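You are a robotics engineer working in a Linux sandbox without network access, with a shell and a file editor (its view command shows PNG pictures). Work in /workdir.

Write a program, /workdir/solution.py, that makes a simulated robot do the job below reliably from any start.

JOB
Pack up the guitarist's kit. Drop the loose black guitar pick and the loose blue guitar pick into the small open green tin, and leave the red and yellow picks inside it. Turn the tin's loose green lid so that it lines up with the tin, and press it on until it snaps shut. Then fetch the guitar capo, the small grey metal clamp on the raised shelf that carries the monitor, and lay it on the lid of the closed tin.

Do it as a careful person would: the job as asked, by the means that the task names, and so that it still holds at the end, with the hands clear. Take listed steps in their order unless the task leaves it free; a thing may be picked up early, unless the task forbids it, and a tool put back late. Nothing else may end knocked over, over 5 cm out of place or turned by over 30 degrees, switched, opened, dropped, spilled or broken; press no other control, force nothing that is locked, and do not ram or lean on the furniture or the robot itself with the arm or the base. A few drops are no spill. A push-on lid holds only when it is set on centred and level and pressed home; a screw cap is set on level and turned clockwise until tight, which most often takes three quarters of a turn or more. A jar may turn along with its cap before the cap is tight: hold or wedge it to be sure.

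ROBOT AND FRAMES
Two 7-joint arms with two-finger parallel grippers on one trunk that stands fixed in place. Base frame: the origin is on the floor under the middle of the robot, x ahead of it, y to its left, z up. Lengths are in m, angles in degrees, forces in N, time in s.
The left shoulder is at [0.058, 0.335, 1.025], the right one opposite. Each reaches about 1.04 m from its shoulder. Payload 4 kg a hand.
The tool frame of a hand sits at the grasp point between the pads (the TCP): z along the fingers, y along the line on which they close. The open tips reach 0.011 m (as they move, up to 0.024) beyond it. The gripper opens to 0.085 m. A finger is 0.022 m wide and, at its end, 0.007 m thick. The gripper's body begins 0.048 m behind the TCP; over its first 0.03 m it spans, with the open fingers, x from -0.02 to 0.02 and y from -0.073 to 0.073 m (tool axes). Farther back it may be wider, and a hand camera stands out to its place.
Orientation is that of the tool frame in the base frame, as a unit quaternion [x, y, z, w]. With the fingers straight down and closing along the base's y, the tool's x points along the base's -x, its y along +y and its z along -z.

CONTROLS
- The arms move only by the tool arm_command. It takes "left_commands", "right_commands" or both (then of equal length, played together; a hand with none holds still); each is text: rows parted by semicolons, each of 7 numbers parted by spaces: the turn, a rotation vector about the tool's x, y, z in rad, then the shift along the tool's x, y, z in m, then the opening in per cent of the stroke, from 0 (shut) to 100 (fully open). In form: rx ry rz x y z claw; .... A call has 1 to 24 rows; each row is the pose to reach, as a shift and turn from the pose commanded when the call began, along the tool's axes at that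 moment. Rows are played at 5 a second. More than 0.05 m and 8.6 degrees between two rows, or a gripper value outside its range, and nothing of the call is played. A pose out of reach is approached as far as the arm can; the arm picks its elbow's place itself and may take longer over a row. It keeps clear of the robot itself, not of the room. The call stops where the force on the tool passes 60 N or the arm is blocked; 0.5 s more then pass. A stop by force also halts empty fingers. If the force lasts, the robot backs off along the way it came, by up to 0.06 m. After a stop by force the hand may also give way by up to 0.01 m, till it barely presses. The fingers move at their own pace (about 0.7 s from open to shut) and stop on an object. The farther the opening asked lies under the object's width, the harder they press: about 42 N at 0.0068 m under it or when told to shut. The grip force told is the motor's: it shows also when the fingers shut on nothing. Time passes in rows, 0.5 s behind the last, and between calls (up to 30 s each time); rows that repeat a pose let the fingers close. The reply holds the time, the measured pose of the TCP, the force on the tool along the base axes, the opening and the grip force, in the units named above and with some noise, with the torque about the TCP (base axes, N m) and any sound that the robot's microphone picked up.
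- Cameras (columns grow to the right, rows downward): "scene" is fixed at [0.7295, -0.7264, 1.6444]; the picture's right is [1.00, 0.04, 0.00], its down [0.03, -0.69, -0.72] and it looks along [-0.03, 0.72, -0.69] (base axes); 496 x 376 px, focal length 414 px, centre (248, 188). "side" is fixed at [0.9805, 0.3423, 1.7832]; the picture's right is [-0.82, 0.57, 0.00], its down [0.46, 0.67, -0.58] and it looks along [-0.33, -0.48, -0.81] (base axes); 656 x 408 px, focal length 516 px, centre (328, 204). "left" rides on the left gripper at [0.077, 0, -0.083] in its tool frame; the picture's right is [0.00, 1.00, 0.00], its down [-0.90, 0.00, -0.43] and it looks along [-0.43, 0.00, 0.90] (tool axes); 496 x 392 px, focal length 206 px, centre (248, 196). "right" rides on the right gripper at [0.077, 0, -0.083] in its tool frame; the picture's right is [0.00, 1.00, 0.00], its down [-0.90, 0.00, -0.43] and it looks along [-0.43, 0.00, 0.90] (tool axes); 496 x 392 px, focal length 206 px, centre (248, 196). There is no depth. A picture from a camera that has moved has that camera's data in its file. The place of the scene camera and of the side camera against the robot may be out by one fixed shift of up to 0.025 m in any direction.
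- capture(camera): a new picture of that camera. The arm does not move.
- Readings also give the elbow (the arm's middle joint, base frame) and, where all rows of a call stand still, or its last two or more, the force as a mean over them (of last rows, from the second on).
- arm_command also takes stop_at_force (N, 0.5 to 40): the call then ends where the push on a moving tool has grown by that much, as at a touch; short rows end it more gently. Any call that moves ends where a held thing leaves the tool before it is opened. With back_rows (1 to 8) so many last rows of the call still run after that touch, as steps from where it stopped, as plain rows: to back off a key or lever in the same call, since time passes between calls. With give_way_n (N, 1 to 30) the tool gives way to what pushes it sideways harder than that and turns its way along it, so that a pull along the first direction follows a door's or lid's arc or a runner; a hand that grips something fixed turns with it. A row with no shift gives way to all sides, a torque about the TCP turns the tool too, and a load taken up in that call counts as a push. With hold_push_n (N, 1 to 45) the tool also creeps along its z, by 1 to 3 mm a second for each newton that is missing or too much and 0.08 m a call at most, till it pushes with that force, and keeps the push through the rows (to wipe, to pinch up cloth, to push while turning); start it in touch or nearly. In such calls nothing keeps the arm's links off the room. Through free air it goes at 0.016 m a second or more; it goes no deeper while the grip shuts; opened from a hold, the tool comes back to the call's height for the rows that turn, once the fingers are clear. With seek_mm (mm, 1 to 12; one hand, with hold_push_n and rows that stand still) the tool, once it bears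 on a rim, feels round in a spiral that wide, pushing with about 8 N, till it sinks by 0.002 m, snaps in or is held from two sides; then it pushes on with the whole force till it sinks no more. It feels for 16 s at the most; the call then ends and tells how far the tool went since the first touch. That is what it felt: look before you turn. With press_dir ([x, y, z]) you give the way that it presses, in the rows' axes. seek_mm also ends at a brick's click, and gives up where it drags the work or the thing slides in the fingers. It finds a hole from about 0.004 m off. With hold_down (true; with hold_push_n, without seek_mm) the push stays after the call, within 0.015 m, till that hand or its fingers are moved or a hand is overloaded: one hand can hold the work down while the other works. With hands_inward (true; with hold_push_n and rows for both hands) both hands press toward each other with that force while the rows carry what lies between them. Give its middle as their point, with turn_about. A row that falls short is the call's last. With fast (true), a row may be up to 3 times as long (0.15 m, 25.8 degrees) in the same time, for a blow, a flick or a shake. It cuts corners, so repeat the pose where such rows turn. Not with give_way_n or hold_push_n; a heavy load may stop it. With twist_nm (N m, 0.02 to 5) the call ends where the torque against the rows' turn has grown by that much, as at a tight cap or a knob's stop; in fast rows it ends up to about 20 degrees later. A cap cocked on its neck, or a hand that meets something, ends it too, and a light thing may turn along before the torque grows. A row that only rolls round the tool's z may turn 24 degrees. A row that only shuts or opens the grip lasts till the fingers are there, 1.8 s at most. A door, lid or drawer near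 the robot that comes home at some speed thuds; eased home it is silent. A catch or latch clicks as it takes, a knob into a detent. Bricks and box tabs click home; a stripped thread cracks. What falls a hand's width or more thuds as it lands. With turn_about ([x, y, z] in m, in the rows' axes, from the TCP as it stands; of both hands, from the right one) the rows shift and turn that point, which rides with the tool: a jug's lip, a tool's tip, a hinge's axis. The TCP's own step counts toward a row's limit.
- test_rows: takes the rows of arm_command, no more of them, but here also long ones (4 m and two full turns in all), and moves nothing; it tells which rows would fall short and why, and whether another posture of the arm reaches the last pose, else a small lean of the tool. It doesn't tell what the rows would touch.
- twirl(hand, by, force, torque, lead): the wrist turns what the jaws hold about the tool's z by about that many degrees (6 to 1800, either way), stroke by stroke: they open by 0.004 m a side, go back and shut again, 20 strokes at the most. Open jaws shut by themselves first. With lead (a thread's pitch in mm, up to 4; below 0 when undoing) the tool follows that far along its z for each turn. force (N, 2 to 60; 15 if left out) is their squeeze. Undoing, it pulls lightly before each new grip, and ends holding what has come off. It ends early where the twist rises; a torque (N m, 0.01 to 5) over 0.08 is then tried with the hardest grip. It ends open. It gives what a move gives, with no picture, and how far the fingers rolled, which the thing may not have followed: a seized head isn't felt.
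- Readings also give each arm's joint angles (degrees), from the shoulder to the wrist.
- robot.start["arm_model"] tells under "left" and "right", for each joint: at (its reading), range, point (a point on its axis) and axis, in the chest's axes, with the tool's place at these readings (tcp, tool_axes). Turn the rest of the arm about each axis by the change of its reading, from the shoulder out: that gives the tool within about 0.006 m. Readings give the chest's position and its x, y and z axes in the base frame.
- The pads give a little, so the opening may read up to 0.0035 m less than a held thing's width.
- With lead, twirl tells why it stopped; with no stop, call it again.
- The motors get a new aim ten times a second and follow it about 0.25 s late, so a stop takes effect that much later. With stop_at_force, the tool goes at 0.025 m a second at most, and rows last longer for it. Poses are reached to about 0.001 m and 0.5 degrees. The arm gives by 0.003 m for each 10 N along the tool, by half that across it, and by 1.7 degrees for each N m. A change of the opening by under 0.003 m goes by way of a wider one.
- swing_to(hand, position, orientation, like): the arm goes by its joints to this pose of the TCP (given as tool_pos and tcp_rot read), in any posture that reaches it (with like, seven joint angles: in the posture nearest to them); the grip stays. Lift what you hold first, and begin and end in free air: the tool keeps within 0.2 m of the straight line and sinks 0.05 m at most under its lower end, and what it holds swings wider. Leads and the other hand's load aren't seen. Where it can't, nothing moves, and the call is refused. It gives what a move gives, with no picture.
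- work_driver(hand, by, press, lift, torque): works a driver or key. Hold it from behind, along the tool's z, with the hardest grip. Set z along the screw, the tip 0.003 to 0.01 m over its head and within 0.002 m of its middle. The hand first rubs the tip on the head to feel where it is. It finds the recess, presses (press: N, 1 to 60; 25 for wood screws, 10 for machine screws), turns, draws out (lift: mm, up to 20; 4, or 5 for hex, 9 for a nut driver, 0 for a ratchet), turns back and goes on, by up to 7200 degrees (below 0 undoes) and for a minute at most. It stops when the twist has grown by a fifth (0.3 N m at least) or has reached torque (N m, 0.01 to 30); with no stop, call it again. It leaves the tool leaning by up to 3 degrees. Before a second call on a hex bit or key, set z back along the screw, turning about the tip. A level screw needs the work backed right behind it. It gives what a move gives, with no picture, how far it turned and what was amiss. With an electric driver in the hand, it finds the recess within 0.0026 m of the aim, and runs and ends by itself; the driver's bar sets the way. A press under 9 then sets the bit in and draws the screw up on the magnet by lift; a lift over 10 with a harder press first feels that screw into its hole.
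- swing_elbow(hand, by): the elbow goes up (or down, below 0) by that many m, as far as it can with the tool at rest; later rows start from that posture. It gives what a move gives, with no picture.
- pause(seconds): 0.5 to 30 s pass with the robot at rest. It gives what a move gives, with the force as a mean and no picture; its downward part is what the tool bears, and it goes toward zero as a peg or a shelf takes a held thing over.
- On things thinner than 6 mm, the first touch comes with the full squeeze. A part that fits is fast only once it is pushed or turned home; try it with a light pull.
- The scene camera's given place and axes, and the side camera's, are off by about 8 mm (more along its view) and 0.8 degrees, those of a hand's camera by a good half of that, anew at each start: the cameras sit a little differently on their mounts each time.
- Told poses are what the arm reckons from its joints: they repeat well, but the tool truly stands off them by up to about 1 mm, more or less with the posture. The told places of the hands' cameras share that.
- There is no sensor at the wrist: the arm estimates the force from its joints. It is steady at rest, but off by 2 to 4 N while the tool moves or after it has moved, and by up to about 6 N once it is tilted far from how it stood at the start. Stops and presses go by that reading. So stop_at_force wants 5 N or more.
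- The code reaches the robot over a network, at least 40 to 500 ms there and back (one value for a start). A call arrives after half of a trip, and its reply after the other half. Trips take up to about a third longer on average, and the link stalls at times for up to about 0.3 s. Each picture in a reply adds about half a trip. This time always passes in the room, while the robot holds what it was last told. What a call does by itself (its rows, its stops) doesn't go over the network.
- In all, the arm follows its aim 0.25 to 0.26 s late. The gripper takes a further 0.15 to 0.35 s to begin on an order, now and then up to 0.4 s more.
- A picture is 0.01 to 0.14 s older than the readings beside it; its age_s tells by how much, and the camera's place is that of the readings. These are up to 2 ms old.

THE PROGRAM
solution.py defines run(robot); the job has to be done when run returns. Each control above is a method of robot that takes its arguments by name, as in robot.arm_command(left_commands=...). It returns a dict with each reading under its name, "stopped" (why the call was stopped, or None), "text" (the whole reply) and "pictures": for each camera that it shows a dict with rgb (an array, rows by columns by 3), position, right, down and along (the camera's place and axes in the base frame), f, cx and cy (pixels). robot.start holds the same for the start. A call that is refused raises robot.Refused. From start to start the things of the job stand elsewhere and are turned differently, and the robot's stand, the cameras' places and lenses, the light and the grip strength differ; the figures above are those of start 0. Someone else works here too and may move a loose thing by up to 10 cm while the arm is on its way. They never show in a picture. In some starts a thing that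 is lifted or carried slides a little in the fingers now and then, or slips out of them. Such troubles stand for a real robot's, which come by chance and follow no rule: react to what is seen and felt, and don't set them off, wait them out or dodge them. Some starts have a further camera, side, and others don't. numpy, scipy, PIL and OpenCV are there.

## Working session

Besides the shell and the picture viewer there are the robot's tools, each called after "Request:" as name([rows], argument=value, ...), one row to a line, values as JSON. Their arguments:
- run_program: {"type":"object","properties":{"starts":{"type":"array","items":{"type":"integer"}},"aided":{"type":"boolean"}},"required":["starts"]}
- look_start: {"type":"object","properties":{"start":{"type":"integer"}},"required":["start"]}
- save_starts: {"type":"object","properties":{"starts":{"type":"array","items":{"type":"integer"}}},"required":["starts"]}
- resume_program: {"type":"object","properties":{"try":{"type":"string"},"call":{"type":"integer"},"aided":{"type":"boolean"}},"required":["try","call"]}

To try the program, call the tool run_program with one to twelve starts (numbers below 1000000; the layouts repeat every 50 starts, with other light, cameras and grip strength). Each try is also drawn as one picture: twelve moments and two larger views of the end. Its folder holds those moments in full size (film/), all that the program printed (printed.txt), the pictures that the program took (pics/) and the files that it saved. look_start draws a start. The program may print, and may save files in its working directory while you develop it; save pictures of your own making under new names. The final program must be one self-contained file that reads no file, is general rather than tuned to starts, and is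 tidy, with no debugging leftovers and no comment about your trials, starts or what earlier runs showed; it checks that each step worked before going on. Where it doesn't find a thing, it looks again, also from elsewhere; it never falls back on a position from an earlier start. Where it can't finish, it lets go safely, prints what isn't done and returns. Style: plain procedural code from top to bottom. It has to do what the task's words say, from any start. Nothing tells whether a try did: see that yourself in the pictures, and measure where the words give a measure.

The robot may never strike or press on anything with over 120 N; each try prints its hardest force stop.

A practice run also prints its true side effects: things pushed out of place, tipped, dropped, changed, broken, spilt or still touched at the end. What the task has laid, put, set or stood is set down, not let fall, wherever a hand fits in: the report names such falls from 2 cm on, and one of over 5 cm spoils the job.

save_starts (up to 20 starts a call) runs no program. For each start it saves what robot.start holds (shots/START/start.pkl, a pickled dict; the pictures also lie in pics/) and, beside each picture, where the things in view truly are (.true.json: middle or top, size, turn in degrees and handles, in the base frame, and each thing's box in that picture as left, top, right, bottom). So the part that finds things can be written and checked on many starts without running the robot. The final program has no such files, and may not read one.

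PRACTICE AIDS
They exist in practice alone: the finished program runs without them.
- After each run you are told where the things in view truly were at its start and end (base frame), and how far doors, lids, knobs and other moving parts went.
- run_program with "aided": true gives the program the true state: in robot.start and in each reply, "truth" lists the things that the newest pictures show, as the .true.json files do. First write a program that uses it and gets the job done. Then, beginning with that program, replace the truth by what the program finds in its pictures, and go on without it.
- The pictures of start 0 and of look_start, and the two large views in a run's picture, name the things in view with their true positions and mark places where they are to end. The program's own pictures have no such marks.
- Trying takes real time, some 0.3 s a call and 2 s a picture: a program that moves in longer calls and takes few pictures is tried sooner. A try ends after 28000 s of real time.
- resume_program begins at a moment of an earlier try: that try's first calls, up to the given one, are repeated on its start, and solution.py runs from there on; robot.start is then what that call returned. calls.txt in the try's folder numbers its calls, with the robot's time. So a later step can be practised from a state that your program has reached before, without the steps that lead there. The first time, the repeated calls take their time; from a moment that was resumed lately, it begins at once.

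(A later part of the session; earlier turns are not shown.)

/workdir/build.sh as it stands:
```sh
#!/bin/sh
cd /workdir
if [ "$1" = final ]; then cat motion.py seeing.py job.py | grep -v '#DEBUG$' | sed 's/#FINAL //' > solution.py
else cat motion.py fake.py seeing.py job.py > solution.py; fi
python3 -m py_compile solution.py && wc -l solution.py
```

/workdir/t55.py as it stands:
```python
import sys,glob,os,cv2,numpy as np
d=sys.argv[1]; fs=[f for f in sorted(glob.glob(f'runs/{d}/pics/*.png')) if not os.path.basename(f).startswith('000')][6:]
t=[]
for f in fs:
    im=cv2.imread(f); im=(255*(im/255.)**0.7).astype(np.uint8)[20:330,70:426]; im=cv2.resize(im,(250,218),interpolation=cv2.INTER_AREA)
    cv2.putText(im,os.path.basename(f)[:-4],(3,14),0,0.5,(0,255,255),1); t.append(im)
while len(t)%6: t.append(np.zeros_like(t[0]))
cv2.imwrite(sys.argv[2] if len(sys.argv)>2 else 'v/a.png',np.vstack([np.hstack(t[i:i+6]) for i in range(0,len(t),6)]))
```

```bash
cd /workdir && for s in 3 6 8 14 20 22 31 46; do echo == $s; grep -v '^  [lr] t=' runs/122_start$s/trace.txt | awk '/^DROP/{f=1} f' | grep -A1 'DROP\|FALLEN\|DRAW' | grep 'DROP\|DRAW\|saw' | cut -c1-130 | head -8; done; ./build.sh final; cmp solution.py solution_final_g.py && echo same
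```

```text
== 3
DROP 0.8911859112867088
   saw capo [  0.8577  -0.3825   0.836  -59.6019   0.    ] off [2.7 9.5] z -13.0 turn -52.6 tilt 5
== 6
DROP 0.8790939203817629
   saw capo [   0.7451   -0.3331    0.836  -148.7384    0.    ] off [2.1 1.9] z -43.0 turn -173.7 tilt 120
== 8
DROP 0.8966071636108957
   saw capo [   0.8026   -0.3642    0.836  -121.0764    0.    ] off [-3.4 -1.2] z -15.0 turn 175.9 tilt 3
   saw capo [   0.6023   -0.2547    0.836  -140.1758    0.    ] off [10.3  1.3] z -16.0 turn -150.2 tilt 159
== 14
DROP 0.8946672639921229
   saw capo [   0.8707   -0.3167    0.836  -119.9102    0.    ] off [1.7 4.3] z -12.0 turn -161.9 tilt 8
== 20
DROP 0.8953017887936459
   saw capo [  0.772   -0.2377   0.836  -89.7909   0.    ] off [-1.  -2.7] z -24.0 turn 12.2 tilt 159
   saw capo [  0.631   -0.2308   0.836  142.2551   0.    ] off [14.  -6.8] z -7.0 turn -39.7 tilt 2
   saw capo [  0.6314  -0.231    0.836  143.4841   0.    ] off [14.4 -7. ] z -7.0 turn -40.5 tilt 2
== 22
DROP 0.8910339293127486
   saw capo [  0.8328  -0.3724   0.836  -71.694    0.    ] off [ 1.8 -2.4] z -17.0 turn -178.7 tilt 8
   saw capo [  0.6208  -0.2592   0.836  -62.9378   0.    ] off [12.8 -4.2] z -16.0 turn -67.9 tilt 159
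   saw capo [  0.6562  -0.2539   0.836  -59.7735   0.    ] off [20.2 -1.9] z -16.0 turn -71.8 tilt 159
   saw capo [  0.6195  -0.2571   0.836  -62.9151   0.    ] off [12.5 -7.1] z -7.0 turn 120.1 tilt 2
   saw capo [  0.6186  -0.2545   0.836  -69.8974   0.    ] off [ 5.6 -4.5] z -16.0 turn -8.9 tilt 159
   saw capo [  0.6269  -0.2603   0.836  -66.0055   0.    ] off [12.9 -8.3] z -7.0 turn 129.0 tilt 2
== 31
DROP 0.8951843631634404
   saw capo [   0.8443   -0.3117    0.836  -135.8094    0.    ] off [-9.7  1.3] z -6.0 turn -164.8 tilt 0
== 46
DROP 0.897869767900917
   saw capo [  0.7907  -0.3373   0.836  143.7475   0.    ] off [ 1.7 -2.3] z -15.0 turn -13.3 tilt 2
   saw capo [  0.6461  -0.2956   0.836  -73.0285   0.    ] off [15.1 -0.6] z -16.0 turn -67.0 tilt 159
1639 solution.py
same
```

Request:
run_program(starts=[1248,1249,1300,1302,1307,1312,1318,1323,1327,1335,1338,1340])

```text
start 1248: the program ran to its end; ended at 193 s after 101 calls; force stops 0; side effects: none; picture: runs/123_start1248/film.png
truly, at the start (base frame, m): guitar pick middle [0.656, -0.098, 0.821], turned 43.0 degrees; pick tin middle [0.765, 0.05, 0.83], turned 70.0 degrees; guitar pick middle [0.613, 0.022, 0.821], turned -99.0 degrees; guitar capo middle [0.988, -0.308, 0.987], turned -93.0 degrees; tin lid middle [0.63, 0.2, 0.824], turned -90.0 degrees; space key middle [0.71, -0.243, 0.827], slid to -0.0 (shut 0.0, open 0.002); alt key middle [0.71, -0.177, 0.827], slid to -0.0 (shut 0.0, open 0.002); fn key middle [0.71, -0.154, 0.827], slid to -0.0 (shut 0.0, open 0.002)
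truly, at the end (base frame, m): guitar pick middle [0.768, 0.045, 0.826], turned 28.0 degrees; pick tin middle [0.768, 0.045, 0.83], turned 70.0 degrees; guitar pick middle [0.768, 0.046, 0.827], turned -149.0 degrees; guitar capo middle [0.768, 0.051, 0.853], turned -49.0 degrees; tin lid middle [0.768, 0.045, 0.839], turned -110.0 degrees; gel wrist rest middle [0.596, -0.61, 0.828]; keypad zero key middle [0.71, -0.472, 0.827], slid to -0.0 (shut 0.0, open 0.002); forward arrow key middle [0.71, -0.44, 0.827], slid to -0.0 (shut 0.0, open 0.002); pop filter middle [0.378, -0.865, 1.02], turned to -0.0 degrees (shut 0.0, open -60.0); down arrow key middle [0.71, -0.421, 0.827], slid to -0.0 (shut 0.0, open 0.002); keypad dot key middle [0.71, -0.499, 0.827], slid to -0.0 (shut 0.0, open 0.002); back arrow key middle [0.71, -0.403, 0.827], slid to -0.0 (shut 0.0, open 0.002); second ctrl key middle [0.71, -0.376, 0.827], slid to -0.0 (shut 0.0, open 0.002); keypad enter key middle [0.719, -0.517, 0.827], slid to -0.0 (shut 0.0, open 0.002); second fn key middle [0.71, -0.353, 0.827], slid to -0.0 (shut 0.0, open 0.002); menu key middle [0.71, -0.332, 0.827], slid to -0.0 (shut 0.0, open 0.002)
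truly, parts that move: space key slides from 0 (shut) to 2 (open) mm: -0 at the start, -0 to -0 on the way, -0 at the end; alt key slides from 0 (shut) to 2 (open) mm: -0 at the start, -0 to -0 on the way, -0 at the end; fn key slides from 0 (shut) to 2 (open) mm: -0 at the start, -0 to -0 on the way, -0 at the end; keypad zero key slides from 0 (shut) to 2 (open) mm: -0 at the start, -0 to -0 on the way, -0 at the end; second ctrl key slides from 0 (shut) to 2 (open) mm: -0 at the start, -0 to -0 on the way, -0 at the end; pop filter turns from 0 (shut) to -60 (open) degrees: -0 at the start, -0 to -0 on the way, -0 at the end; second fn key slides from 0 (shut) to 2 (open) mm: -0 at the start, -0 to -0 on the way, -0 at the end; keypad enter key slides from 0 (shut) to 2 (open) mm: -0 at the start, -0 to -0 on the way, -0 at the end
Done.

start 1249: the program ran to its end; ended at 216 s after 120 calls; force stops 0; side effects: none; picture: runs/123_start1249/film.png
truly, at the start (base frame, m): guitar pick middle [0.773, 0.077, 0.821], turned -175.0 degrees; pick tin middle [0.536, -0.044, 0.83], turned 168.0 degrees; guitar pick middle [0.797, 0.242, 0.821], turned -71.0 degrees; guitar capo middle [0.988, -0.308, 0.987], turned -93.0 degrees; tin lid middle [0.63, 0.2, 0.824], turned -90.0 degrees; guitar pick middle [0.53, -0.062, 0.825], turned -102.0 degrees; guitar pick middle [0.538, -0.027, 0.825], turned -102.0 degrees
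truly, at the end (base frame, m): guitar pick middle [0.54, -0.049, 0.826], turned 141.0 degrees; pick tin middle [0.541, -0.049, 0.83], turned 168.0 degrees; guitar pick middle [0.533, -0.047, 0.826], turned -103.0 degrees; guitar capo middle [0.541, -0.048, 0.852], turned -69.0 degrees; tin lid middle [0.541, -0.049, 0.838], turned 168.0 degrees; gel wrist rest middle [0.596, -0.61, 0.828]; pop filter middle [0.378, -0.865, 1.02], turned to -0.0 degrees (shut 0.0, open -60.0); keypad zero key middle [0.71, -0.472, 0.827], slid to -0.0 (shut 0.0, open 0.002); down arrow key middle [0.71, -0.421, 0.827], slid to -0.0 (shut 0.0, open 0.002); back arrow key middle [0.71, -0.403, 0.827], slid to -0.0 (shut 0.0, open 0.002); second ctrl key middle [0.71, -0.376, 0.827], slid to -0.0 (shut 0.0, open 0.002); keypad enter key middle [0.719, -0.517, 0.827], slid to -0.0 (shut 0.0, open 0.002); second fn key middle [0.71, -0.353, 0.827], slid to -0.0 (shut 0.0, open 0.002); up arrow key middle [0.728, -0.421, 0.827], slid to -0.0 (shut 0.0, open 0.002); menu key middle [0.71, -0.332, 0.827], slid to -0.0 (shut 0.0, open 0.002); second shift key middle [0.728, -0.364, 0.827], slid to -0.0 (shut 0.0, open 0.002)
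truly, parts that move: keypad zero key slides from 0 (shut) to 2 (open) mm: -0 at the start, -0 to -0 on the way, -0 at the end; down arrow key slides from 0 (shut) to 2 (open) mm: -0 at the start, -0 to -0 on the way, -0 at the end; back arrow key slides from 0 (shut) to 2 (open) mm: -0 at the start, -0 to -0 on the way, -0 at the end; second ctrl key slides from 0 (shut) to 2 (open) mm: -0 at the start, -0 to -0 on the way, -0 at the end; pop filter turns from 0 (shut) to -60 (open) degrees: -0 at the start, -0 to -0 on the way, -0 at the end; second fn key slides from 0 (shut) to 2 (open) mm: -0 at the start, -0 to -0 on the way, -0 at the end; keypad enter key slides from 0 (shut) to 2 (open) mm: -0 at the start, -0 to -0 on the way, -0 at the end; up arrow key slides from 0 (shut) to 2 (open) mm: -0 at the start, -0 to -0 on the way, -0 at the end
Done.

start 1300: the program ran to its end; ended at 201 s after 112 calls; force stops 0; side effects: none; picture: runs/123_start1300/film.png
truly, at the start (base frame, m): guitar pick middle [0.654, 0.041, 0.821], turned -76.0 degrees; pick tin middle [0.542, 0.092, 0.83], turned 4.0 degrees; guitar pick middle [0.542, 0.0, 0.821], turned -122.0 degrees; guitar capo middle [0.988, -0.308, 0.987], turned -93.0 degrees; tin lid middle [0.63, 0.2, 0.824], turned -90.0 degrees; guitar pick middle [0.545, 0.075, 0.825], turned 94.0 degrees; guitar pick middle [0.542, 0.111, 0.825], turned 94.0 degrees
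truly, at the end (base frame, m): guitar pick middle [0.55, 0.086, 0.826], turned -139.0 degrees; pick tin middle [0.551, 0.086, 0.83], turned 2.0 degrees; guitar pick middle [0.551, 0.087, 0.827], turned -139.0 degrees; guitar capo middle [0.551, 0.088, 0.852], turned -59.0 degrees; tin lid middle [0.551, 0.086, 0.838], turned -178.0 degrees; gel wrist rest middle [0.596, -0.61, 0.828]; keypad zero key middle [0.71, -0.472, 0.827], slid to -0.0 (shut 0.0, open 0.002); forward arrow key middle [0.71, -0.44, 0.827], slid to -0.0 (shut 0.0, open 0.002); down arrow key middle [0.71, -0.421, 0.827], slid to -0.0 (shut 0.0, open 0.002); pop filter middle [0.378, -0.865, 1.02], turned to -0.0 degrees (shut 0.0, open -60.0); keypad dot key middle [0.71, -0.499, 0.827], slid to -0.0 (shut 0.0, open 0.002); back arrow key middle [0.71, -0.403, 0.827], slid to -0.0 (shut 0.0, open 0.002); second ctrl key middle [0.71, -0.376, 0.827], slid to -0.0 (shut 0.0, open 0.002); keypad enter key middle [0.719, -0.517, 0.827], slid to -0.0 (shut 0.0, open 0.002); second fn key middle [0.71, -0.353, 0.827], slid to -0.0 (shut 0.0, open 0.002); keypad one key middle [0.728, -0.462, 0.827], slid to -0.0 (shut 0.0, open 0.002)
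truly, parts that move: forward arrow key slides from 0 (shut) to 2 (open) mm: -0 at the start, -0 to -0 on the way, -0 at the end; keypad zero key slides from 0 (shut) to 2 (open) mm: -0 at the start, -0 to -0 on the way, -0 at the end; down arrow key slides from 0 (shut) to 2 (open) mm: -0 at the start, -0 to -0 on the way, -0 at the end; back arrow key slides from 0 (shut) to 2 (open) mm: -0 at the start, -0 to -0 on the way, -0 at the end; keypad dot key slides from 0 (shut) to 2 (open) mm: -0 at the start, -0 to -0 on the way, -0 at the end; second ctrl key slides from 0 (shut) to 2 (open) mm: -0 at the start, -0 to -0 on the way, -0 at the end; second fn key slides from 0 (shut) to 2 (open) mm: -0 at the start, -0 to -0 on the way, -0 at the end; keypad enter key slides from 0 (shut) to 2 (open) mm: -0 at the start, -0 to -0 on the way, -0 at the end
Done.

start 1302: the program ran to its end; ended at 251 s after 121 calls; force stops 0; side effects: none; picture: runs/123_start1302/film.png
truly, at the start (base frame, m): guitar pick middle [0.536, -0.061, 0.821], turned 127.0 degrees; pick tin middle [0.82, 0.108, 0.83], turned -32.0 degrees; guitar pick middle [0.746, -0.056, 0.821], turned -87.0 degrees; guitar capo middle [0.988, -0.308, 0.987], turned -93.0 degrees; tin lid middle [0.63, 0.2, 0.824], turned -90.0 degrees; space key middle [0.71, -0.243, 0.827], slid to -0.0 (shut 0.0, open 0.002); alt key middle [0.71, -0.177, 0.827], slid to -0.0 (shut 0.0, open 0.002); fn key middle [0.71, -0.154, 0.827], slid to -0.0 (shut 0.0, open 0.002)
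truly, at the end (base frame, m): guitar pick middle [0.827, 0.11, 0.826], turned 164.0 degrees; pick tin middle [0.826, 0.109, 0.83], turned -32.0 degrees; guitar pick middle [0.826, 0.109, 0.827], turned -150.0 degrees; guitar capo middle [0.828, 0.113, 0.852], turned -70.0 degrees; tin lid middle [0.826, 0.109, 0.838], turned -32.0 degrees; gel wrist rest middle [0.596, -0.61, 0.828]; keypad zero key middle [0.71, -0.472, 0.827], slid to -0.0 (shut 0.0, open 0.002); pop filter middle [0.378, -0.865, 1.02], turned to -0.0 degrees (shut 0.0, open -60.0); forward arrow key middle [0.71, -0.44, 0.827], slid to -0.0 (shut 0.0, open 0.002); keypad dot key middle [0.71, -0.499, 0.827], slid to -0.0 (shut 0.0, open 0.002); down arrow key middle [0.71, -0.421, 0.827], slid to -0.0 (shut 0.0, open 0.002); back arrow key middle [0.71, -0.403, 0.827], slid to -0.0 (shut 0.0, open 0.002); second ctrl key middle [0.71, -0.376, 0.827], slid to -0.0 (shut 0.0, open 0.002); keypad enter key middle [0.719, -0.517, 0.827], slid to -0.0 (shut 0.0, open 0.002); second fn key middle [0.71, -0.353, 0.827], slid to -0.0 (shut 0.0, open 0.002); keypad one key middle [0.728, -0.462, 0.827], slid to -0.0 (shut 0.0, open 0.002)
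truly, parts that move: space key slides from 0 (shut) to 2 (open) mm: -0 at the start, -0 to -0 on the way, -0 at the end; alt key slides from 0 (shut) to 2 (open) mm: -0 at the start, -0 to -0 on the way, -0 at the end; fn key slides from 0 (shut) to 2 (open) mm: -0 at the start, -0 to -0 on the way, -0 at the end; forward arrow key slides from 0 (shut) to 2 (open) mm: -0 at the start, -0 to -0 on the way, -0 at the end; keypad zero key slides from 0 (shut) to 2 (open) mm: -0 at the start, -0 to -0 on the way, -0 at the end; down arrow key slides from 0 (shut) to 2 (open) mm: -0 at the start, -0 to -0 on the way, -0 at the end; back arrow key slides from 0 (shut) to 2 (open) mm: -0 at the start, -0 to -0 on the way, -0 at the end; keypad dot key slides from 0 (shut) to 2 (open) mm: -0 at the start, -0 to -0 on the way, -0 at the end
Done.

start 1307: the program ran to its end; ended at 199 s after 113 calls; force stops 0; side effects: none; picture: runs/123_start1307/film.png
truly, at the start (base frame, m): guitar pick middle [0.763, 0.049, 0.821], turned -61.0 degrees; pick tin middle [0.663, 0.051, 0.83], turned 29.0 degrees; guitar pick middle [0.514, 0.121, 0.821], turned -16.0 degrees; guitar capo middle [0.988, -0.258, 0.987], turned -93.0 degrees; tin lid middle [0.63, 0.25, 0.824], turned -90.0 degrees
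truly, at the end (base frame, m): guitar pick middle [0.673, 0.051, 0.826], turned -23.0 degrees; pick tin middle [0.672, 0.054, 0.83], turned 29.0 degrees; guitar pick middle [0.672, 0.053, 0.827], turned -26.0 degrees; guitar capo middle [0.676, 0.057, 0.852], turned -59.0 degrees; tin lid middle [0.672, 0.054, 0.838], turned -151.0 degrees; gel wrist rest middle [0.596, -0.56, 0.828]; pop filter middle [0.378, -0.815, 1.02], turned to -0.0 degrees (shut 0.0, open -60.0); keypad zero key middle [0.71, -0.422, 0.827], slid to -0.0 (shut 0.0, open 0.002); keypad enter key middle [0.719, -0.467, 0.827], slid to -0.0 (shut 0.0, open 0.002); down arrow key middle [0.71, -0.371, 0.827], slid to -0.0 (shut 0.0, open 0.002); back arrow key middle [0.71, -0.353, 0.827], slid to -0.0 (shut 0.0, open 0.002); second ctrl key middle [0.71, -0.326, 0.827], slid to -0.0 (shut 0.0, open 0.002); up arrow key middle [0.728, -0.371, 0.827], slid to -0.0 (shut 0.0, open 0.002); second fn key middle [0.71, -0.303, 0.827], slid to -0.0 (shut 0.0, open 0.002); instant print middle [0.825, 0.522, 0.981], turned -86.0 degrees; menu key middle [0.71, -0.282, 0.827], slid to -0.0 (shut 0.0, open 0.002)
truly, parts that move: pop filter turns from 0 (shut) to -60 (open) degrees: -0 at the start, -0 to -0 on the way, -0 at the end; keypad zero key slides from 0 (shut) to 2 (open) mm: -0 at the start, -0 to -0 on the way, -0 at the end; down arrow key slides from 0 (shut) to 2 (open) mm: -0 at the start, -0 to -0 on the way, -0 at the end; keypad enter key slides from 0 (shut) to 2 (open) mm: -0 at the start, -0 to -0 on the way, -0 at the end; back arrow key slides from 0 (shut) to 2 (open) mm: -0 at the start, -0 to -0 on the way, -0 at the end; second ctrl key slides from 0 (shut) to 2 (open)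 mm: -0 at the start, -0 to -0 on the way, -0 at the end; up arrow key slides from 0 (shut) to 2 (open) mm: -0 at the start, -0 to -0 on the way, -0 at the end; second fn key slides from 0 (shut) to 2 (open) mm: -0 at the start, -0 to -0 on the way, -0 at the end
Done.

start 1312: the program ran to its end; ended at 218 s after 121 calls; force stops 0; side effects: none; picture: runs/123_start1312/film.png
truly, at the start (base frame, m): guitar pick middle [0.629, 0.037, 0.821], turned -67.0 degrees; pick tin middle [0.808, 0.072, 0.83], turned -103.0 degrees; guitar pick middle [0.798, -0.064, 0.821], turned 59.0 degrees; guitar capo middle [0.988, -0.308, 0.987], turned -93.0 degrees; tin lid middle [0.63, 0.2, 0.824], turned -90.0 degrees
truly, at the end (base frame, m): guitar pick middle [0.811, 0.064, 0.826], turned -16.0 degrees; pick tin middle [0.811, 0.065, 0.83], turned -102.0 degrees; guitar pick middle [0.812, 0.065, 0.827], turned 28.0 degrees; guitar capo middle [0.814, 0.068, 0.852], turned -49.0 degrees; tin lid middle [0.811, 0.065, 0.838], turned -102.0 degrees; gel wrist rest middle [0.596, -0.61, 0.828]; keypad zero key middle [0.71, -0.472, 0.827], slid to -0.0 (shut 0.0, open 0.002); pop filter middle [0.378, -0.865, 1.02], turned to -0.0 degrees (shut 0.0, open -60.0); keypad enter key middle [0.719, -0.517, 0.827], slid to -0.0 (shut 0.0, open 0.002); second shift key middle [0.728, -0.364, 0.827], slid to -0.0 (shut 0.0, open 0.002); second alt key middle [0.71, -0.309, 0.827], slid to -0.0 (shut 0.0, open 0.002); instant print middle [0.825, 0.472, 0.981], turned -86.0 degrees; slash key middle [0.728, -0.33, 0.827], slid to -0.0 (shut 0.0, open 0.002)
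truly, parts that move: forward arrow key slides from 0 (shut) to 2 (open) mm: -0 at the start, -0 to -0 on the way, -0 at the end; down arrow key slides from 0 (shut) to 2 (open) mm: -0 at the start, -0 to -0 on the way, -0 at the end; keypad zero key slides from 0 (shut) to 2 (open) mm: -0 at the start, -0 to -0 on the way, -0 at the end; back arrow key slides from 0 (shut) to 2 (open) mm: -0 at the start, -0 to -0 on the way, -0 at the end; keypad dot key slides from 0 (shut) to 2 (open) mm: -0 at the start, -0 to -0 on the way, -0 at the end; second ctrl key slides from 0 (shut) to 2 (open) mm: -0 at the start, -0 to -0 on the way, -0 at the end; second fn key slides from 0 (shut) to 2 (open) mm: -0 at the start, -0 to -0 on the way, -0 at the end; pop filter turns from 0 (shut) to -60 (open) degrees: -0 at the start, -0 to -0 on the way, -0 at the end
Done.

start 1318: the program ran to its end; ended at 183 s after 104 calls; force stops 0; side effects: none; picture: runs/123_start1318/film.png
truly, at the start (base frame, m): guitar pick middle [0.526, 0.046, 0.821], turned -107.0 degrees; pick tin middle [0.734, 0.073, 0.83], turned 38.0 degrees; guitar pick middle [0.685, 0.304, 0.821], turned -17.0 degrees; guitar capo middle [0.988, -0.308, 0.987], turned -93.0 degrees; tin lid middle [0.63, 0.2, 0.824], turned -90.0 degrees
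truly, at the end (base frame, m): guitar pick middle [0.742, 0.071, 0.826], turned -149.0 degrees; pick tin middle [0.742, 0.073, 0.83], turned 38.0 degrees; guitar pick middle [0.743, 0.073, 0.827], turned -21.0 degrees; guitar capo middle [0.744, 0.075, 0.852], turned -49.0 degrees; tin lid middle [0.742, 0.073, 0.838], turned -142.0 degrees; gel wrist rest middle [0.596, -0.609, 0.828]; keypad zero key middle [0.71, -0.471, 0.827], slid to -0.0 (shut 0.0, open 0.002); forward arrow key middle [0.71, -0.439, 0.827], slid to -0.0 (shut 0.0, open 0.002); pop filter middle [0.378, -0.865, 1.02], turned to -0.0 degrees (shut 0.0, open -60.0); keypad dot key middle [0.71, -0.499, 0.827], slid to -0.0 (shut 0.0, open 0.002); down arrow key middle [0.71, -0.421, 0.827], slid to -0.0 (shut 0.0, open 0.002); back arrow key middle [0.71, -0.403, 0.827], slid to -0.0 (shut 0.0, open 0.002); second ctrl key middle [0.71, -0.375, 0.827], slid to -0.0 (shut 0.0, open 0.002); keypad enter key middle [0.719, -0.517, 0.827], slid to -0.0 (shut 0.0, open 0.002); second fn key middle [0.71, -0.353, 0.827], slid to -0.0 (shut 0.0, open 0.002); menu key middle [0.71, -0.332, 0.827], slid to -0.0 (shut 0.0, open 0.002)
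truly, parts that move: forward arrow key slides from 0 (shut) to 2 (open) mm: -0 at the start, -0 to -0 on the way, -0 at the end; keypad zero key slides from 0 (shut) to 2 (open) mm: -0 at the start, -0 to -0 on the way, -0 at the end; down arrow key slides from 0 (shut) to 2 (open) mm: -0 at the start, -0 to -0 on the way, -0 at the end; back arrow key slides from 0 (shut) to 2 (open) mm: -0 at the start, -0 to -0 on the way, -0 at the end; keypad dot key slides from 0 (shut) to 2 (open) mm: -0 at the start, -0 to -0 on the way, -0 at the end; second ctrl key slides from 0 (shut) to 2 (open) mm: -0 at the start, -0 to -0 on the way, -0 at the end; pop filter turns from 0 (shut) to -60 (open) degrees: -0 at the start, -0 to -0 on the way, -0 at the end; keypad enter key slides from 0 (shut) to 2 (open) mm: -0 at the start, -0 to -0 on the way, -0 at the end
Done.

start 1323: the program ran to its end; ended at 288 s after 139 calls; force stops 0; side effects: none; picture: runs/123_start1323/film.png
truly, at the start (base frame, m): guitar pick middle [0.679, -0.071, 0.821], turned -94.0 degrees; pick tin middle [0.782, 0.187, 0.83], turned 34.0 degrees; guitar pick middle [0.761, -0.056, 0.821], turned -88.0 degrees; guitar capo middle [0.988, -0.308, 0.987], turned -93.0 degrees; tin lid middle [0.63, 0.2, 0.824], turned -90.0 degrees
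truly, at the end (base frame, m): guitar pick middle [0.786, 0.187, 0.826], turned -144.0 degrees; pick tin middle [0.788, 0.185, 0.83], turned 34.0 degrees; guitar pick middle [0.784, 0.185, 0.827], turned -77.0 degrees; guitar capo middle [0.79, 0.189, 0.853], turned -59.0 degrees; tin lid middle [0.789, 0.185, 0.839], turned -145.0 degrees; gel wrist rest middle [0.596, -0.61, 0.828]; keypad zero key middle [0.71, -0.472, 0.827], slid to -0.0 (shut 0.0, open 0.002); pop filter middle [0.378, -0.865, 1.02], turned to -0.0 degrees (shut 0.0, open -60.0); forward arrow key middle [0.71, -0.44, 0.827], slid to -0.0 (shut 0.0, open 0.002); down arrow key middle [0.71, -0.421, 0.827], slid to -0.0 (shut 0.0, open 0.002); keypad dot key middle [0.71, -0.499, 0.827], slid to -0.0 (shut 0.0, open 0.002); back arrow key middle [0.71, -0.403, 0.827], slid to -0.0 (shut 0.0, open 0.002); second ctrl key middle [0.71, -0.376, 0.827], slid to -0.0 (shut 0.0, open 0.002); keypad enter key middle [0.719, -0.517, 0.827], slid to -0.0 (shut 0.0, open 0.002); second fn key middle [0.71, -0.353, 0.827], slid to -0.0 (shut 0.0, open 0.002); keypad one key middle [0.728, -0.462, 0.827], slid to -0.0 (shut 0.0, open 0.002)
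truly, parts that move: forward arrow key slides from 0 (shut) to 2 (open) mm: -0 at the start, -0 to -0 on the way, -0 at the end; keypad zero key slides from 0 (shut) to 2 (open) mm: -0 at the start, -0 to -0 on the way, -0 at the end; down arrow key slides from 0 (shut) to 2 (open) mm: -0 at the start, -0 to -0 on the way, -0 at the end; back arrow key slides from 0 (shut) to 2 (open) mm: -0 at the start, -0 to -0 on the way, -0 at the end; keypad dot key slides from 0 (shut) to 2 (open) mm: -0 at the start, -0 to -0 on the way, -0 at the end; second ctrl key slides from 0 (shut) to 2 (open) mm: -0 at the start, -0 to -0 on the way, -0 at the end; pop filter turns from 0 (shut) to -60 (open) degrees: -0 at the start, -0 to -0 on the way, -0 at the end; second fn key slides from 0 (shut) to 2 (open) mm: -0 at the start, -0 to -0 on the way, -0 at the end
Done.

start 1327: the program ran to its end; ended at 464 s after 225 calls; force stops 0; side effects: none; picture: runs/123_start1327/film.png
truly, at the start (base frame, m): guitar pick middle [0.808, -0.057, 0.821], turned -62.0 degrees; pick tin middle [0.634, 0.3, 0.83], turned -125.0 degrees; guitar pick middle [0.54, 0.082, 0.821], turned 88.0 degrees; guitar capo middle [0.988, -0.308, 0.987], turned -93.0 degrees; tin lid middle [0.63, 0.2, 0.824], turned -90.0 degrees; pop filter middle [0.378, -0.865, 1.02], turned to -0.0 degrees (shut 0.0, open -60.0); gel wrist rest middle [0.596, -0.609, 0.828]
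truly, at the end (base frame, m): guitar pick middle [0.637, 0.3, 0.825], turned -75.0 degrees; pick tin middle [0.643, 0.303, 0.83], turned -125.0 degrees; guitar pick middle [0.642, 0.303, 0.827], turned 176.0 degrees; guitar capo middle [0.646, 0.302, 0.853], turned 140.0 degrees; tin lid middle [0.643, 0.303, 0.839], turned -125.0 degrees; gel wrist rest middle [0.596, -0.609, 0.828]; keypad zero key middle [0.71, -0.471, 0.827], slid to -0.0 (shut 0.0, open 0.002); forward arrow key middle [0.71, -0.439, 0.827], slid to -0.0 (shut 0.0, open 0.002); pop filter middle [0.378, -0.865, 1.02], turned to -0.0 degrees (shut 0.0, open -60.0); down arrow key middle [0.71, -0.421, 0.827], slid to -0.0 (shut 0.0, open 0.002); keypad dot key middle [0.71, -0.499, 0.827], slid to -0.0 (shut 0.0, open 0.002); back arrow key middle [0.71, -0.403, 0.827], slid to -0.0 (shut 0.0, open 0.002); second ctrl key middle [0.71, -0.375, 0.827], slid to -0.0 (shut 0.0, open 0.002); keypad enter key middle [0.719, -0.517, 0.827], slid to -0.0 (shut 0.0, open 0.002); second fn key middle [0.71, -0.353, 0.827], slid to -0.0 (shut 0.0, open 0.002); keypad one key middle [0.728, -0.462, 0.827], slid to -0.0 (shut 0.0, open 0.002)
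truly, parts that move: pop filter turns from 0 (shut) to -60 (open) degrees: -0 at the start, -0 to -0 on the way, -0 at the end; keypad zero key slides from 0 (shut) to 2 (open) mm: -0 at the start, -0 to -0 on the way, -0 at the end; second ctrl key slides from 0 (shut) to 2 (open) mm: -0 at the start, -0 to -0 on the way, -0 at the end; keypad enter key slides from 0 (shut) to 2 (open) mm: -0 at the start, -0 to -0 on the way, -0 at the end; second fn key slides from 0 (shut) to 2 (open) mm: -0 at the start, -0 to -0 on the way, -0 at the end; keypad three key slides from 0 (shut) to 2 (open) mm: -0 at the start, -0 to -0 on the way, -0 at the end; menu key slides from 0 (shut) to 2 (open) mm: -0 at the start, -0 to -0 on the way, -0 at the end; second shift key slides from 0 (shut) to 2 (open) mm: -0 at the start, -0 to -0 on the way, -0 at the end
Done.

start 1335: the program ran to its end; ended at 223 s after 100 calls; force stops 0; side effects: none; picture: runs/123_start1335/film.png
truly, at the start (base frame, m): guitar pick middle [0.695, 0.057, 0.821], turned 4.0 degrees; pick tin middle [0.539, -0.049, 0.83], turned -67.0 degrees; guitar pick middle [0.845, 0.132, 0.821], turned 106.0 degrees; guitar capo middle [0.988, -0.308, 0.987], turned -93.0 degrees; tin lid middle [0.63, 0.2, 0.824], turned -90.0 degrees; guitar pick middle [0.524, -0.057, 0.825], turned 23.0 degrees; guitar pick middle [0.557, -0.043, 0.825], turned 23.0 degrees
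truly, at the end (base frame, m): guitar pick middle [0.544, -0.052, 0.826], turned 30.0 degrees; pick tin middle [0.543, -0.052, 0.83], turned -66.0 degrees; guitar pick middle [0.548, -0.052, 0.827], turned 96.0 degrees; guitar capo middle [0.544, -0.048, 0.853], turned -49.0 degrees; tin lid middle [0.544, -0.052, 0.839], turned -67.0 degrees; gel wrist rest middle [0.596, -0.61, 0.828]; pop filter middle [0.378, -0.865, 1.02], turned to -0.0 degrees (shut 0.0, open -60.0); keypad zero key middle [0.71, -0.472, 0.827], slid to -0.0 (shut 0.0, open 0.002); keypad enter key middle [0.719, -0.517, 0.827], slid to -0.0 (shut 0.0, open 0.002); menu key middle [0.71, -0.332, 0.827], slid to -0.0 (shut 0.0, open 0.002); second shift key middle [0.728, -0.364, 0.827], slid to -0.0 (shut 0.0, open 0.002); second alt key middle [0.71, -0.309, 0.827], slid to -0.0 (shut 0.0, open 0.002); instant print middle [0.825, 0.472, 0.981], turned -86.0 degrees; slash key middle [0.728, -0.33, 0.827], slid to -0.0 (shut 0.0, open 0.002)
truly, parts that move: keypad zero key slides from 0 (shut) to 2 (open) mm: -0 at the start, -0 to -0 on the way, -0 at the end; second ctrl key slides from 0 (shut) to 2 (open) mm: -0 at the start, -0 to -0 on the way, -0 at the end; pop filter turns from 0 (shut) to -60 (open) degrees: -0 at the start, -0 to -0 on the way, -0 at the end; keypad enter key slides from 0 (shut) to 2 (open) mm: -0 at the start, -0 to -0 on the way, -0 at the end; menu key slides from 0 (shut) to 2 (open) mm: -0 at the start, -0 to -0 on the way, -0 at the end; second shift key slides from 0 (shut) to 2 (open) mm: -0 at the start, -0 to -0 on the way, -0 at the end; second alt key slides from 0 (shut) to 2 (open) mm: -0 at the start, -0 to -0 on the way, -0 at the end; slash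 key slides from 0 (shut) to 2 (open) mm: -0 at the start, -0 to -0 on the way, -0 at the end
Done.

start 1338: the program ran to its end; ended at 257 s after 125 calls; force stops 0; side effects: none; picture: runs/123_start1338/film.png
truly, at the start (base frame, m): guitar pick middle [0.646, -0.024, 0.821], turned 84.0 degrees; pick tin middle [0.809, -0.03, 0.83], turned -176.0 degrees; guitar pick middle [0.869, 0.281, 0.821], turned 162.0 degrees; guitar capo middle [0.988, -0.308, 0.987], turned -93.0 degrees; tin lid middle [0.63, 0.2, 0.824], turned -90.0 degrees; alt key middle [0.71, -0.177, 0.827], slid to -0.0 (shut 0.0, open 0.002); fn key middle [0.71, -0.154, 0.827], slid to -0.0 (shut 0.0, open 0.002); space key middle [0.71, -0.243, 0.827], slid to -0.0 (shut 0.0, open 0.002); ctrl key middle [0.71, -0.128, 0.827], slid to -0.0 (shut 0.0, open 0.002)
truly, at the end (base frame, m): guitar pick middle [0.801, -0.031, 0.826], turned 34.0 degrees; pick tin middle [0.8, -0.033, 0.83], turned -165.0 degrees; guitar pick middle [0.799, -0.032, 0.827], turned 165.0 degrees; guitar capo middle [0.802, -0.029, 0.853], turned -69.0 degrees; tin lid middle [0.8, -0.033, 0.839], turned -165.0 degrees; gel wrist rest middle [0.596, -0.61, 0.828]; keypad zero key middle [0.71, -0.472, 0.827], slid to -0.0 (shut 0.0, open 0.002); pop filter middle [0.378, -0.865, 1.02], turned to -0.0 degrees (shut 0.0, open -60.0); forward arrow key middle [0.71, -0.44, 0.827], slid to -0.0 (shut 0.0, open 0.002); down arrow key middle [0.71, -0.421, 0.827], slid to -0.0 (shut 0.0, open 0.002); back arrow key middle [0.71, -0.403, 0.827], slid to -0.0 (shut 0.0, open 0.002); second ctrl key middle [0.71, -0.376, 0.827], slid to -0.0 (shut 0.0, open 0.002); second fn key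 middle [0.71, -0.353, 0.827], slid to -0.0 (shut 0.0, open 0.002); up arrow key middle [0.728, -0.421, 0.827], slid to -0.0 (shut 0.0, open 0.002); menu key middle [0.71, -0.332, 0.827], slid to -0.0 (shut 0.0, open 0.002); second shift key middle [0.728, -0.364, 0.827], slid to -0.0 (shut 0.0, open 0.002)
truly, parts that move: alt key slides from 0 (shut) to 2 (open) mm: -0 at the start, -0 to -0 on the way, -0 at the end; fn key slides from 0 (shut) to 2 (open) mm: -0 at the start, -0 to -0 on the way, -0 at the end; space key slides from 0 (shut) to 2 (open) mm: -0 at the start, -0 to -0 on the way, -0 at the end; ctrl key slides from 0 (shut) to 2 (open) mm: -0 at the start, -0 to -0 on the way, -0 at the end; forward arrow key slides from 0 (shut) to 2 (open) mm: -0 at the start, -0 to -0 on the way, -0 at the end; keypad zero key slides from 0 (shut) to 2 (open) mm: -0 at the start, -0 to -0 on the way, -0 at the end; down arrow key slides from 0 (shut) to 2 (open) mm: -0 at the start, -0 to -0 on the way, -0 at the end; back arrow key slides from 0 (shut) to 2 (open) mm: -0 at the start, -0 to -0 on the way, -0 at the end
Done.

start 1340: the program ran to its end; ended at 219 s after 106 calls; force stops 0; side effects: none; picture: runs/123_start1340/film.png
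truly, at the start (base frame, m): guitar pick middle [0.521, -0.133, 0.821], turned 3.0 degrees; pick tin middle [0.756, 0.096, 0.83], turned -8.0 degrees; guitar pick middle [0.713, 0.232, 0.821], turned 165.0 degrees; guitar capo middle [0.988, -0.358, 0.987], turned -93.0 degrees; tin lid middle [0.63, 0.15, 0.824], turned -90.0 degrees; fn key middle [0.71, -0.204, 0.827], slid to -0.0 (shut 0.0, open 0.002); alt key middle [0.71, -0.227, 0.827], slid to -0.0 (shut 0.0, open 0.002); ctrl key middle [0.71, -0.178, 0.827], slid to -0.0 (shut 0.0, open 0.002)
truly, at the end (base frame, m): guitar pick middle [0.764, 0.099, 0.825], turned 32.0 degrees; pick tin middle [0.761, 0.1, 0.83], turned -8.0 degrees; guitar pick middle [0.761, 0.103, 0.827], turned 161.0 degrees; guitar capo middle [0.766, 0.104, 0.853], turned -70.0 degrees; tin lid middle [0.762, 0.1, 0.839], turned -8.0 degrees; gel wrist rest middle [0.596, -0.66, 0.828]; back arrow key middle [0.71, -0.453, 0.827], slid to -0.0 (shut 0.0, open 0.002); down arrow key middle [0.71, -0.471, 0.827], slid to -0.0 (shut 0.0, open 0.002); forward arrow key middle [0.71, -0.49, 0.827], slid to -0.0 (shut 0.0, open 0.002); second ctrl key middle [0.71, -0.426, 0.827], slid to -0.0 (shut 0.0, open 0.002); second fn key middle [0.71, -0.403, 0.827], slid to -0.0 (shut 0.0, open 0.002); menu key middle [0.71, -0.382, 0.827], slid to -0.0 (shut 0.0, open 0.002); second alt key middle [0.71, -0.359, 0.827], slid to -0.0 (shut 0.0, open 0.002); up arrow key middle [0.728, -0.471, 0.827], slid to -0.0 (shut 0.0, open 0.002); second shift key middle [0.728, -0.414, 0.827], slid to -0.0 (shut 0.0, open 0.002); slash key middle [0.728, -0.38, 0.827], slid to -0.0 (shut 0.0, open 0.002)
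truly, parts that move: fn key slides from 0 (shut) to 2 (open) mm: -0 at the start, -0 to -0 on the way, -0 at the end; alt key slides from 0 (shut) to 2 (open) mm: -0 at the start, -0 to -0 on the way, -0 at the end; ctrl key slides from 0 (shut) to 2 (open) mm: -0 at the start, -0 to -0 on the way, -0 at the end; back arrow key slides from 0 (shut) to 2 (open) mm: -0 at the start, -0 to -0 on the way, -0 at the end; down arrow key slides from 0 (shut) to 2 (open) mm: -0 at the start, -0 to -0 on the way, -0 at the end; second ctrl key slides from 0 (shut) to 2 (open) mm: -0 at the start, -0 to -0 on the way, -0 at the end; forward arrow key slides from 0 (shut) to 2 (open) mm: -0 at the start, -0 to -0 on the way, -0 at the end; second fn key slides from 0 (shut) to 2 (open) mm: -0 at the start, -0 to -0 on the way, -0 at the end
Done.
```

```bash
cd /workdir && for s in 1327 1323 1338 1302 1312 1249; do python3 t55.py 123_start$s v/r$s.png; done
```

```text
(no output)
```

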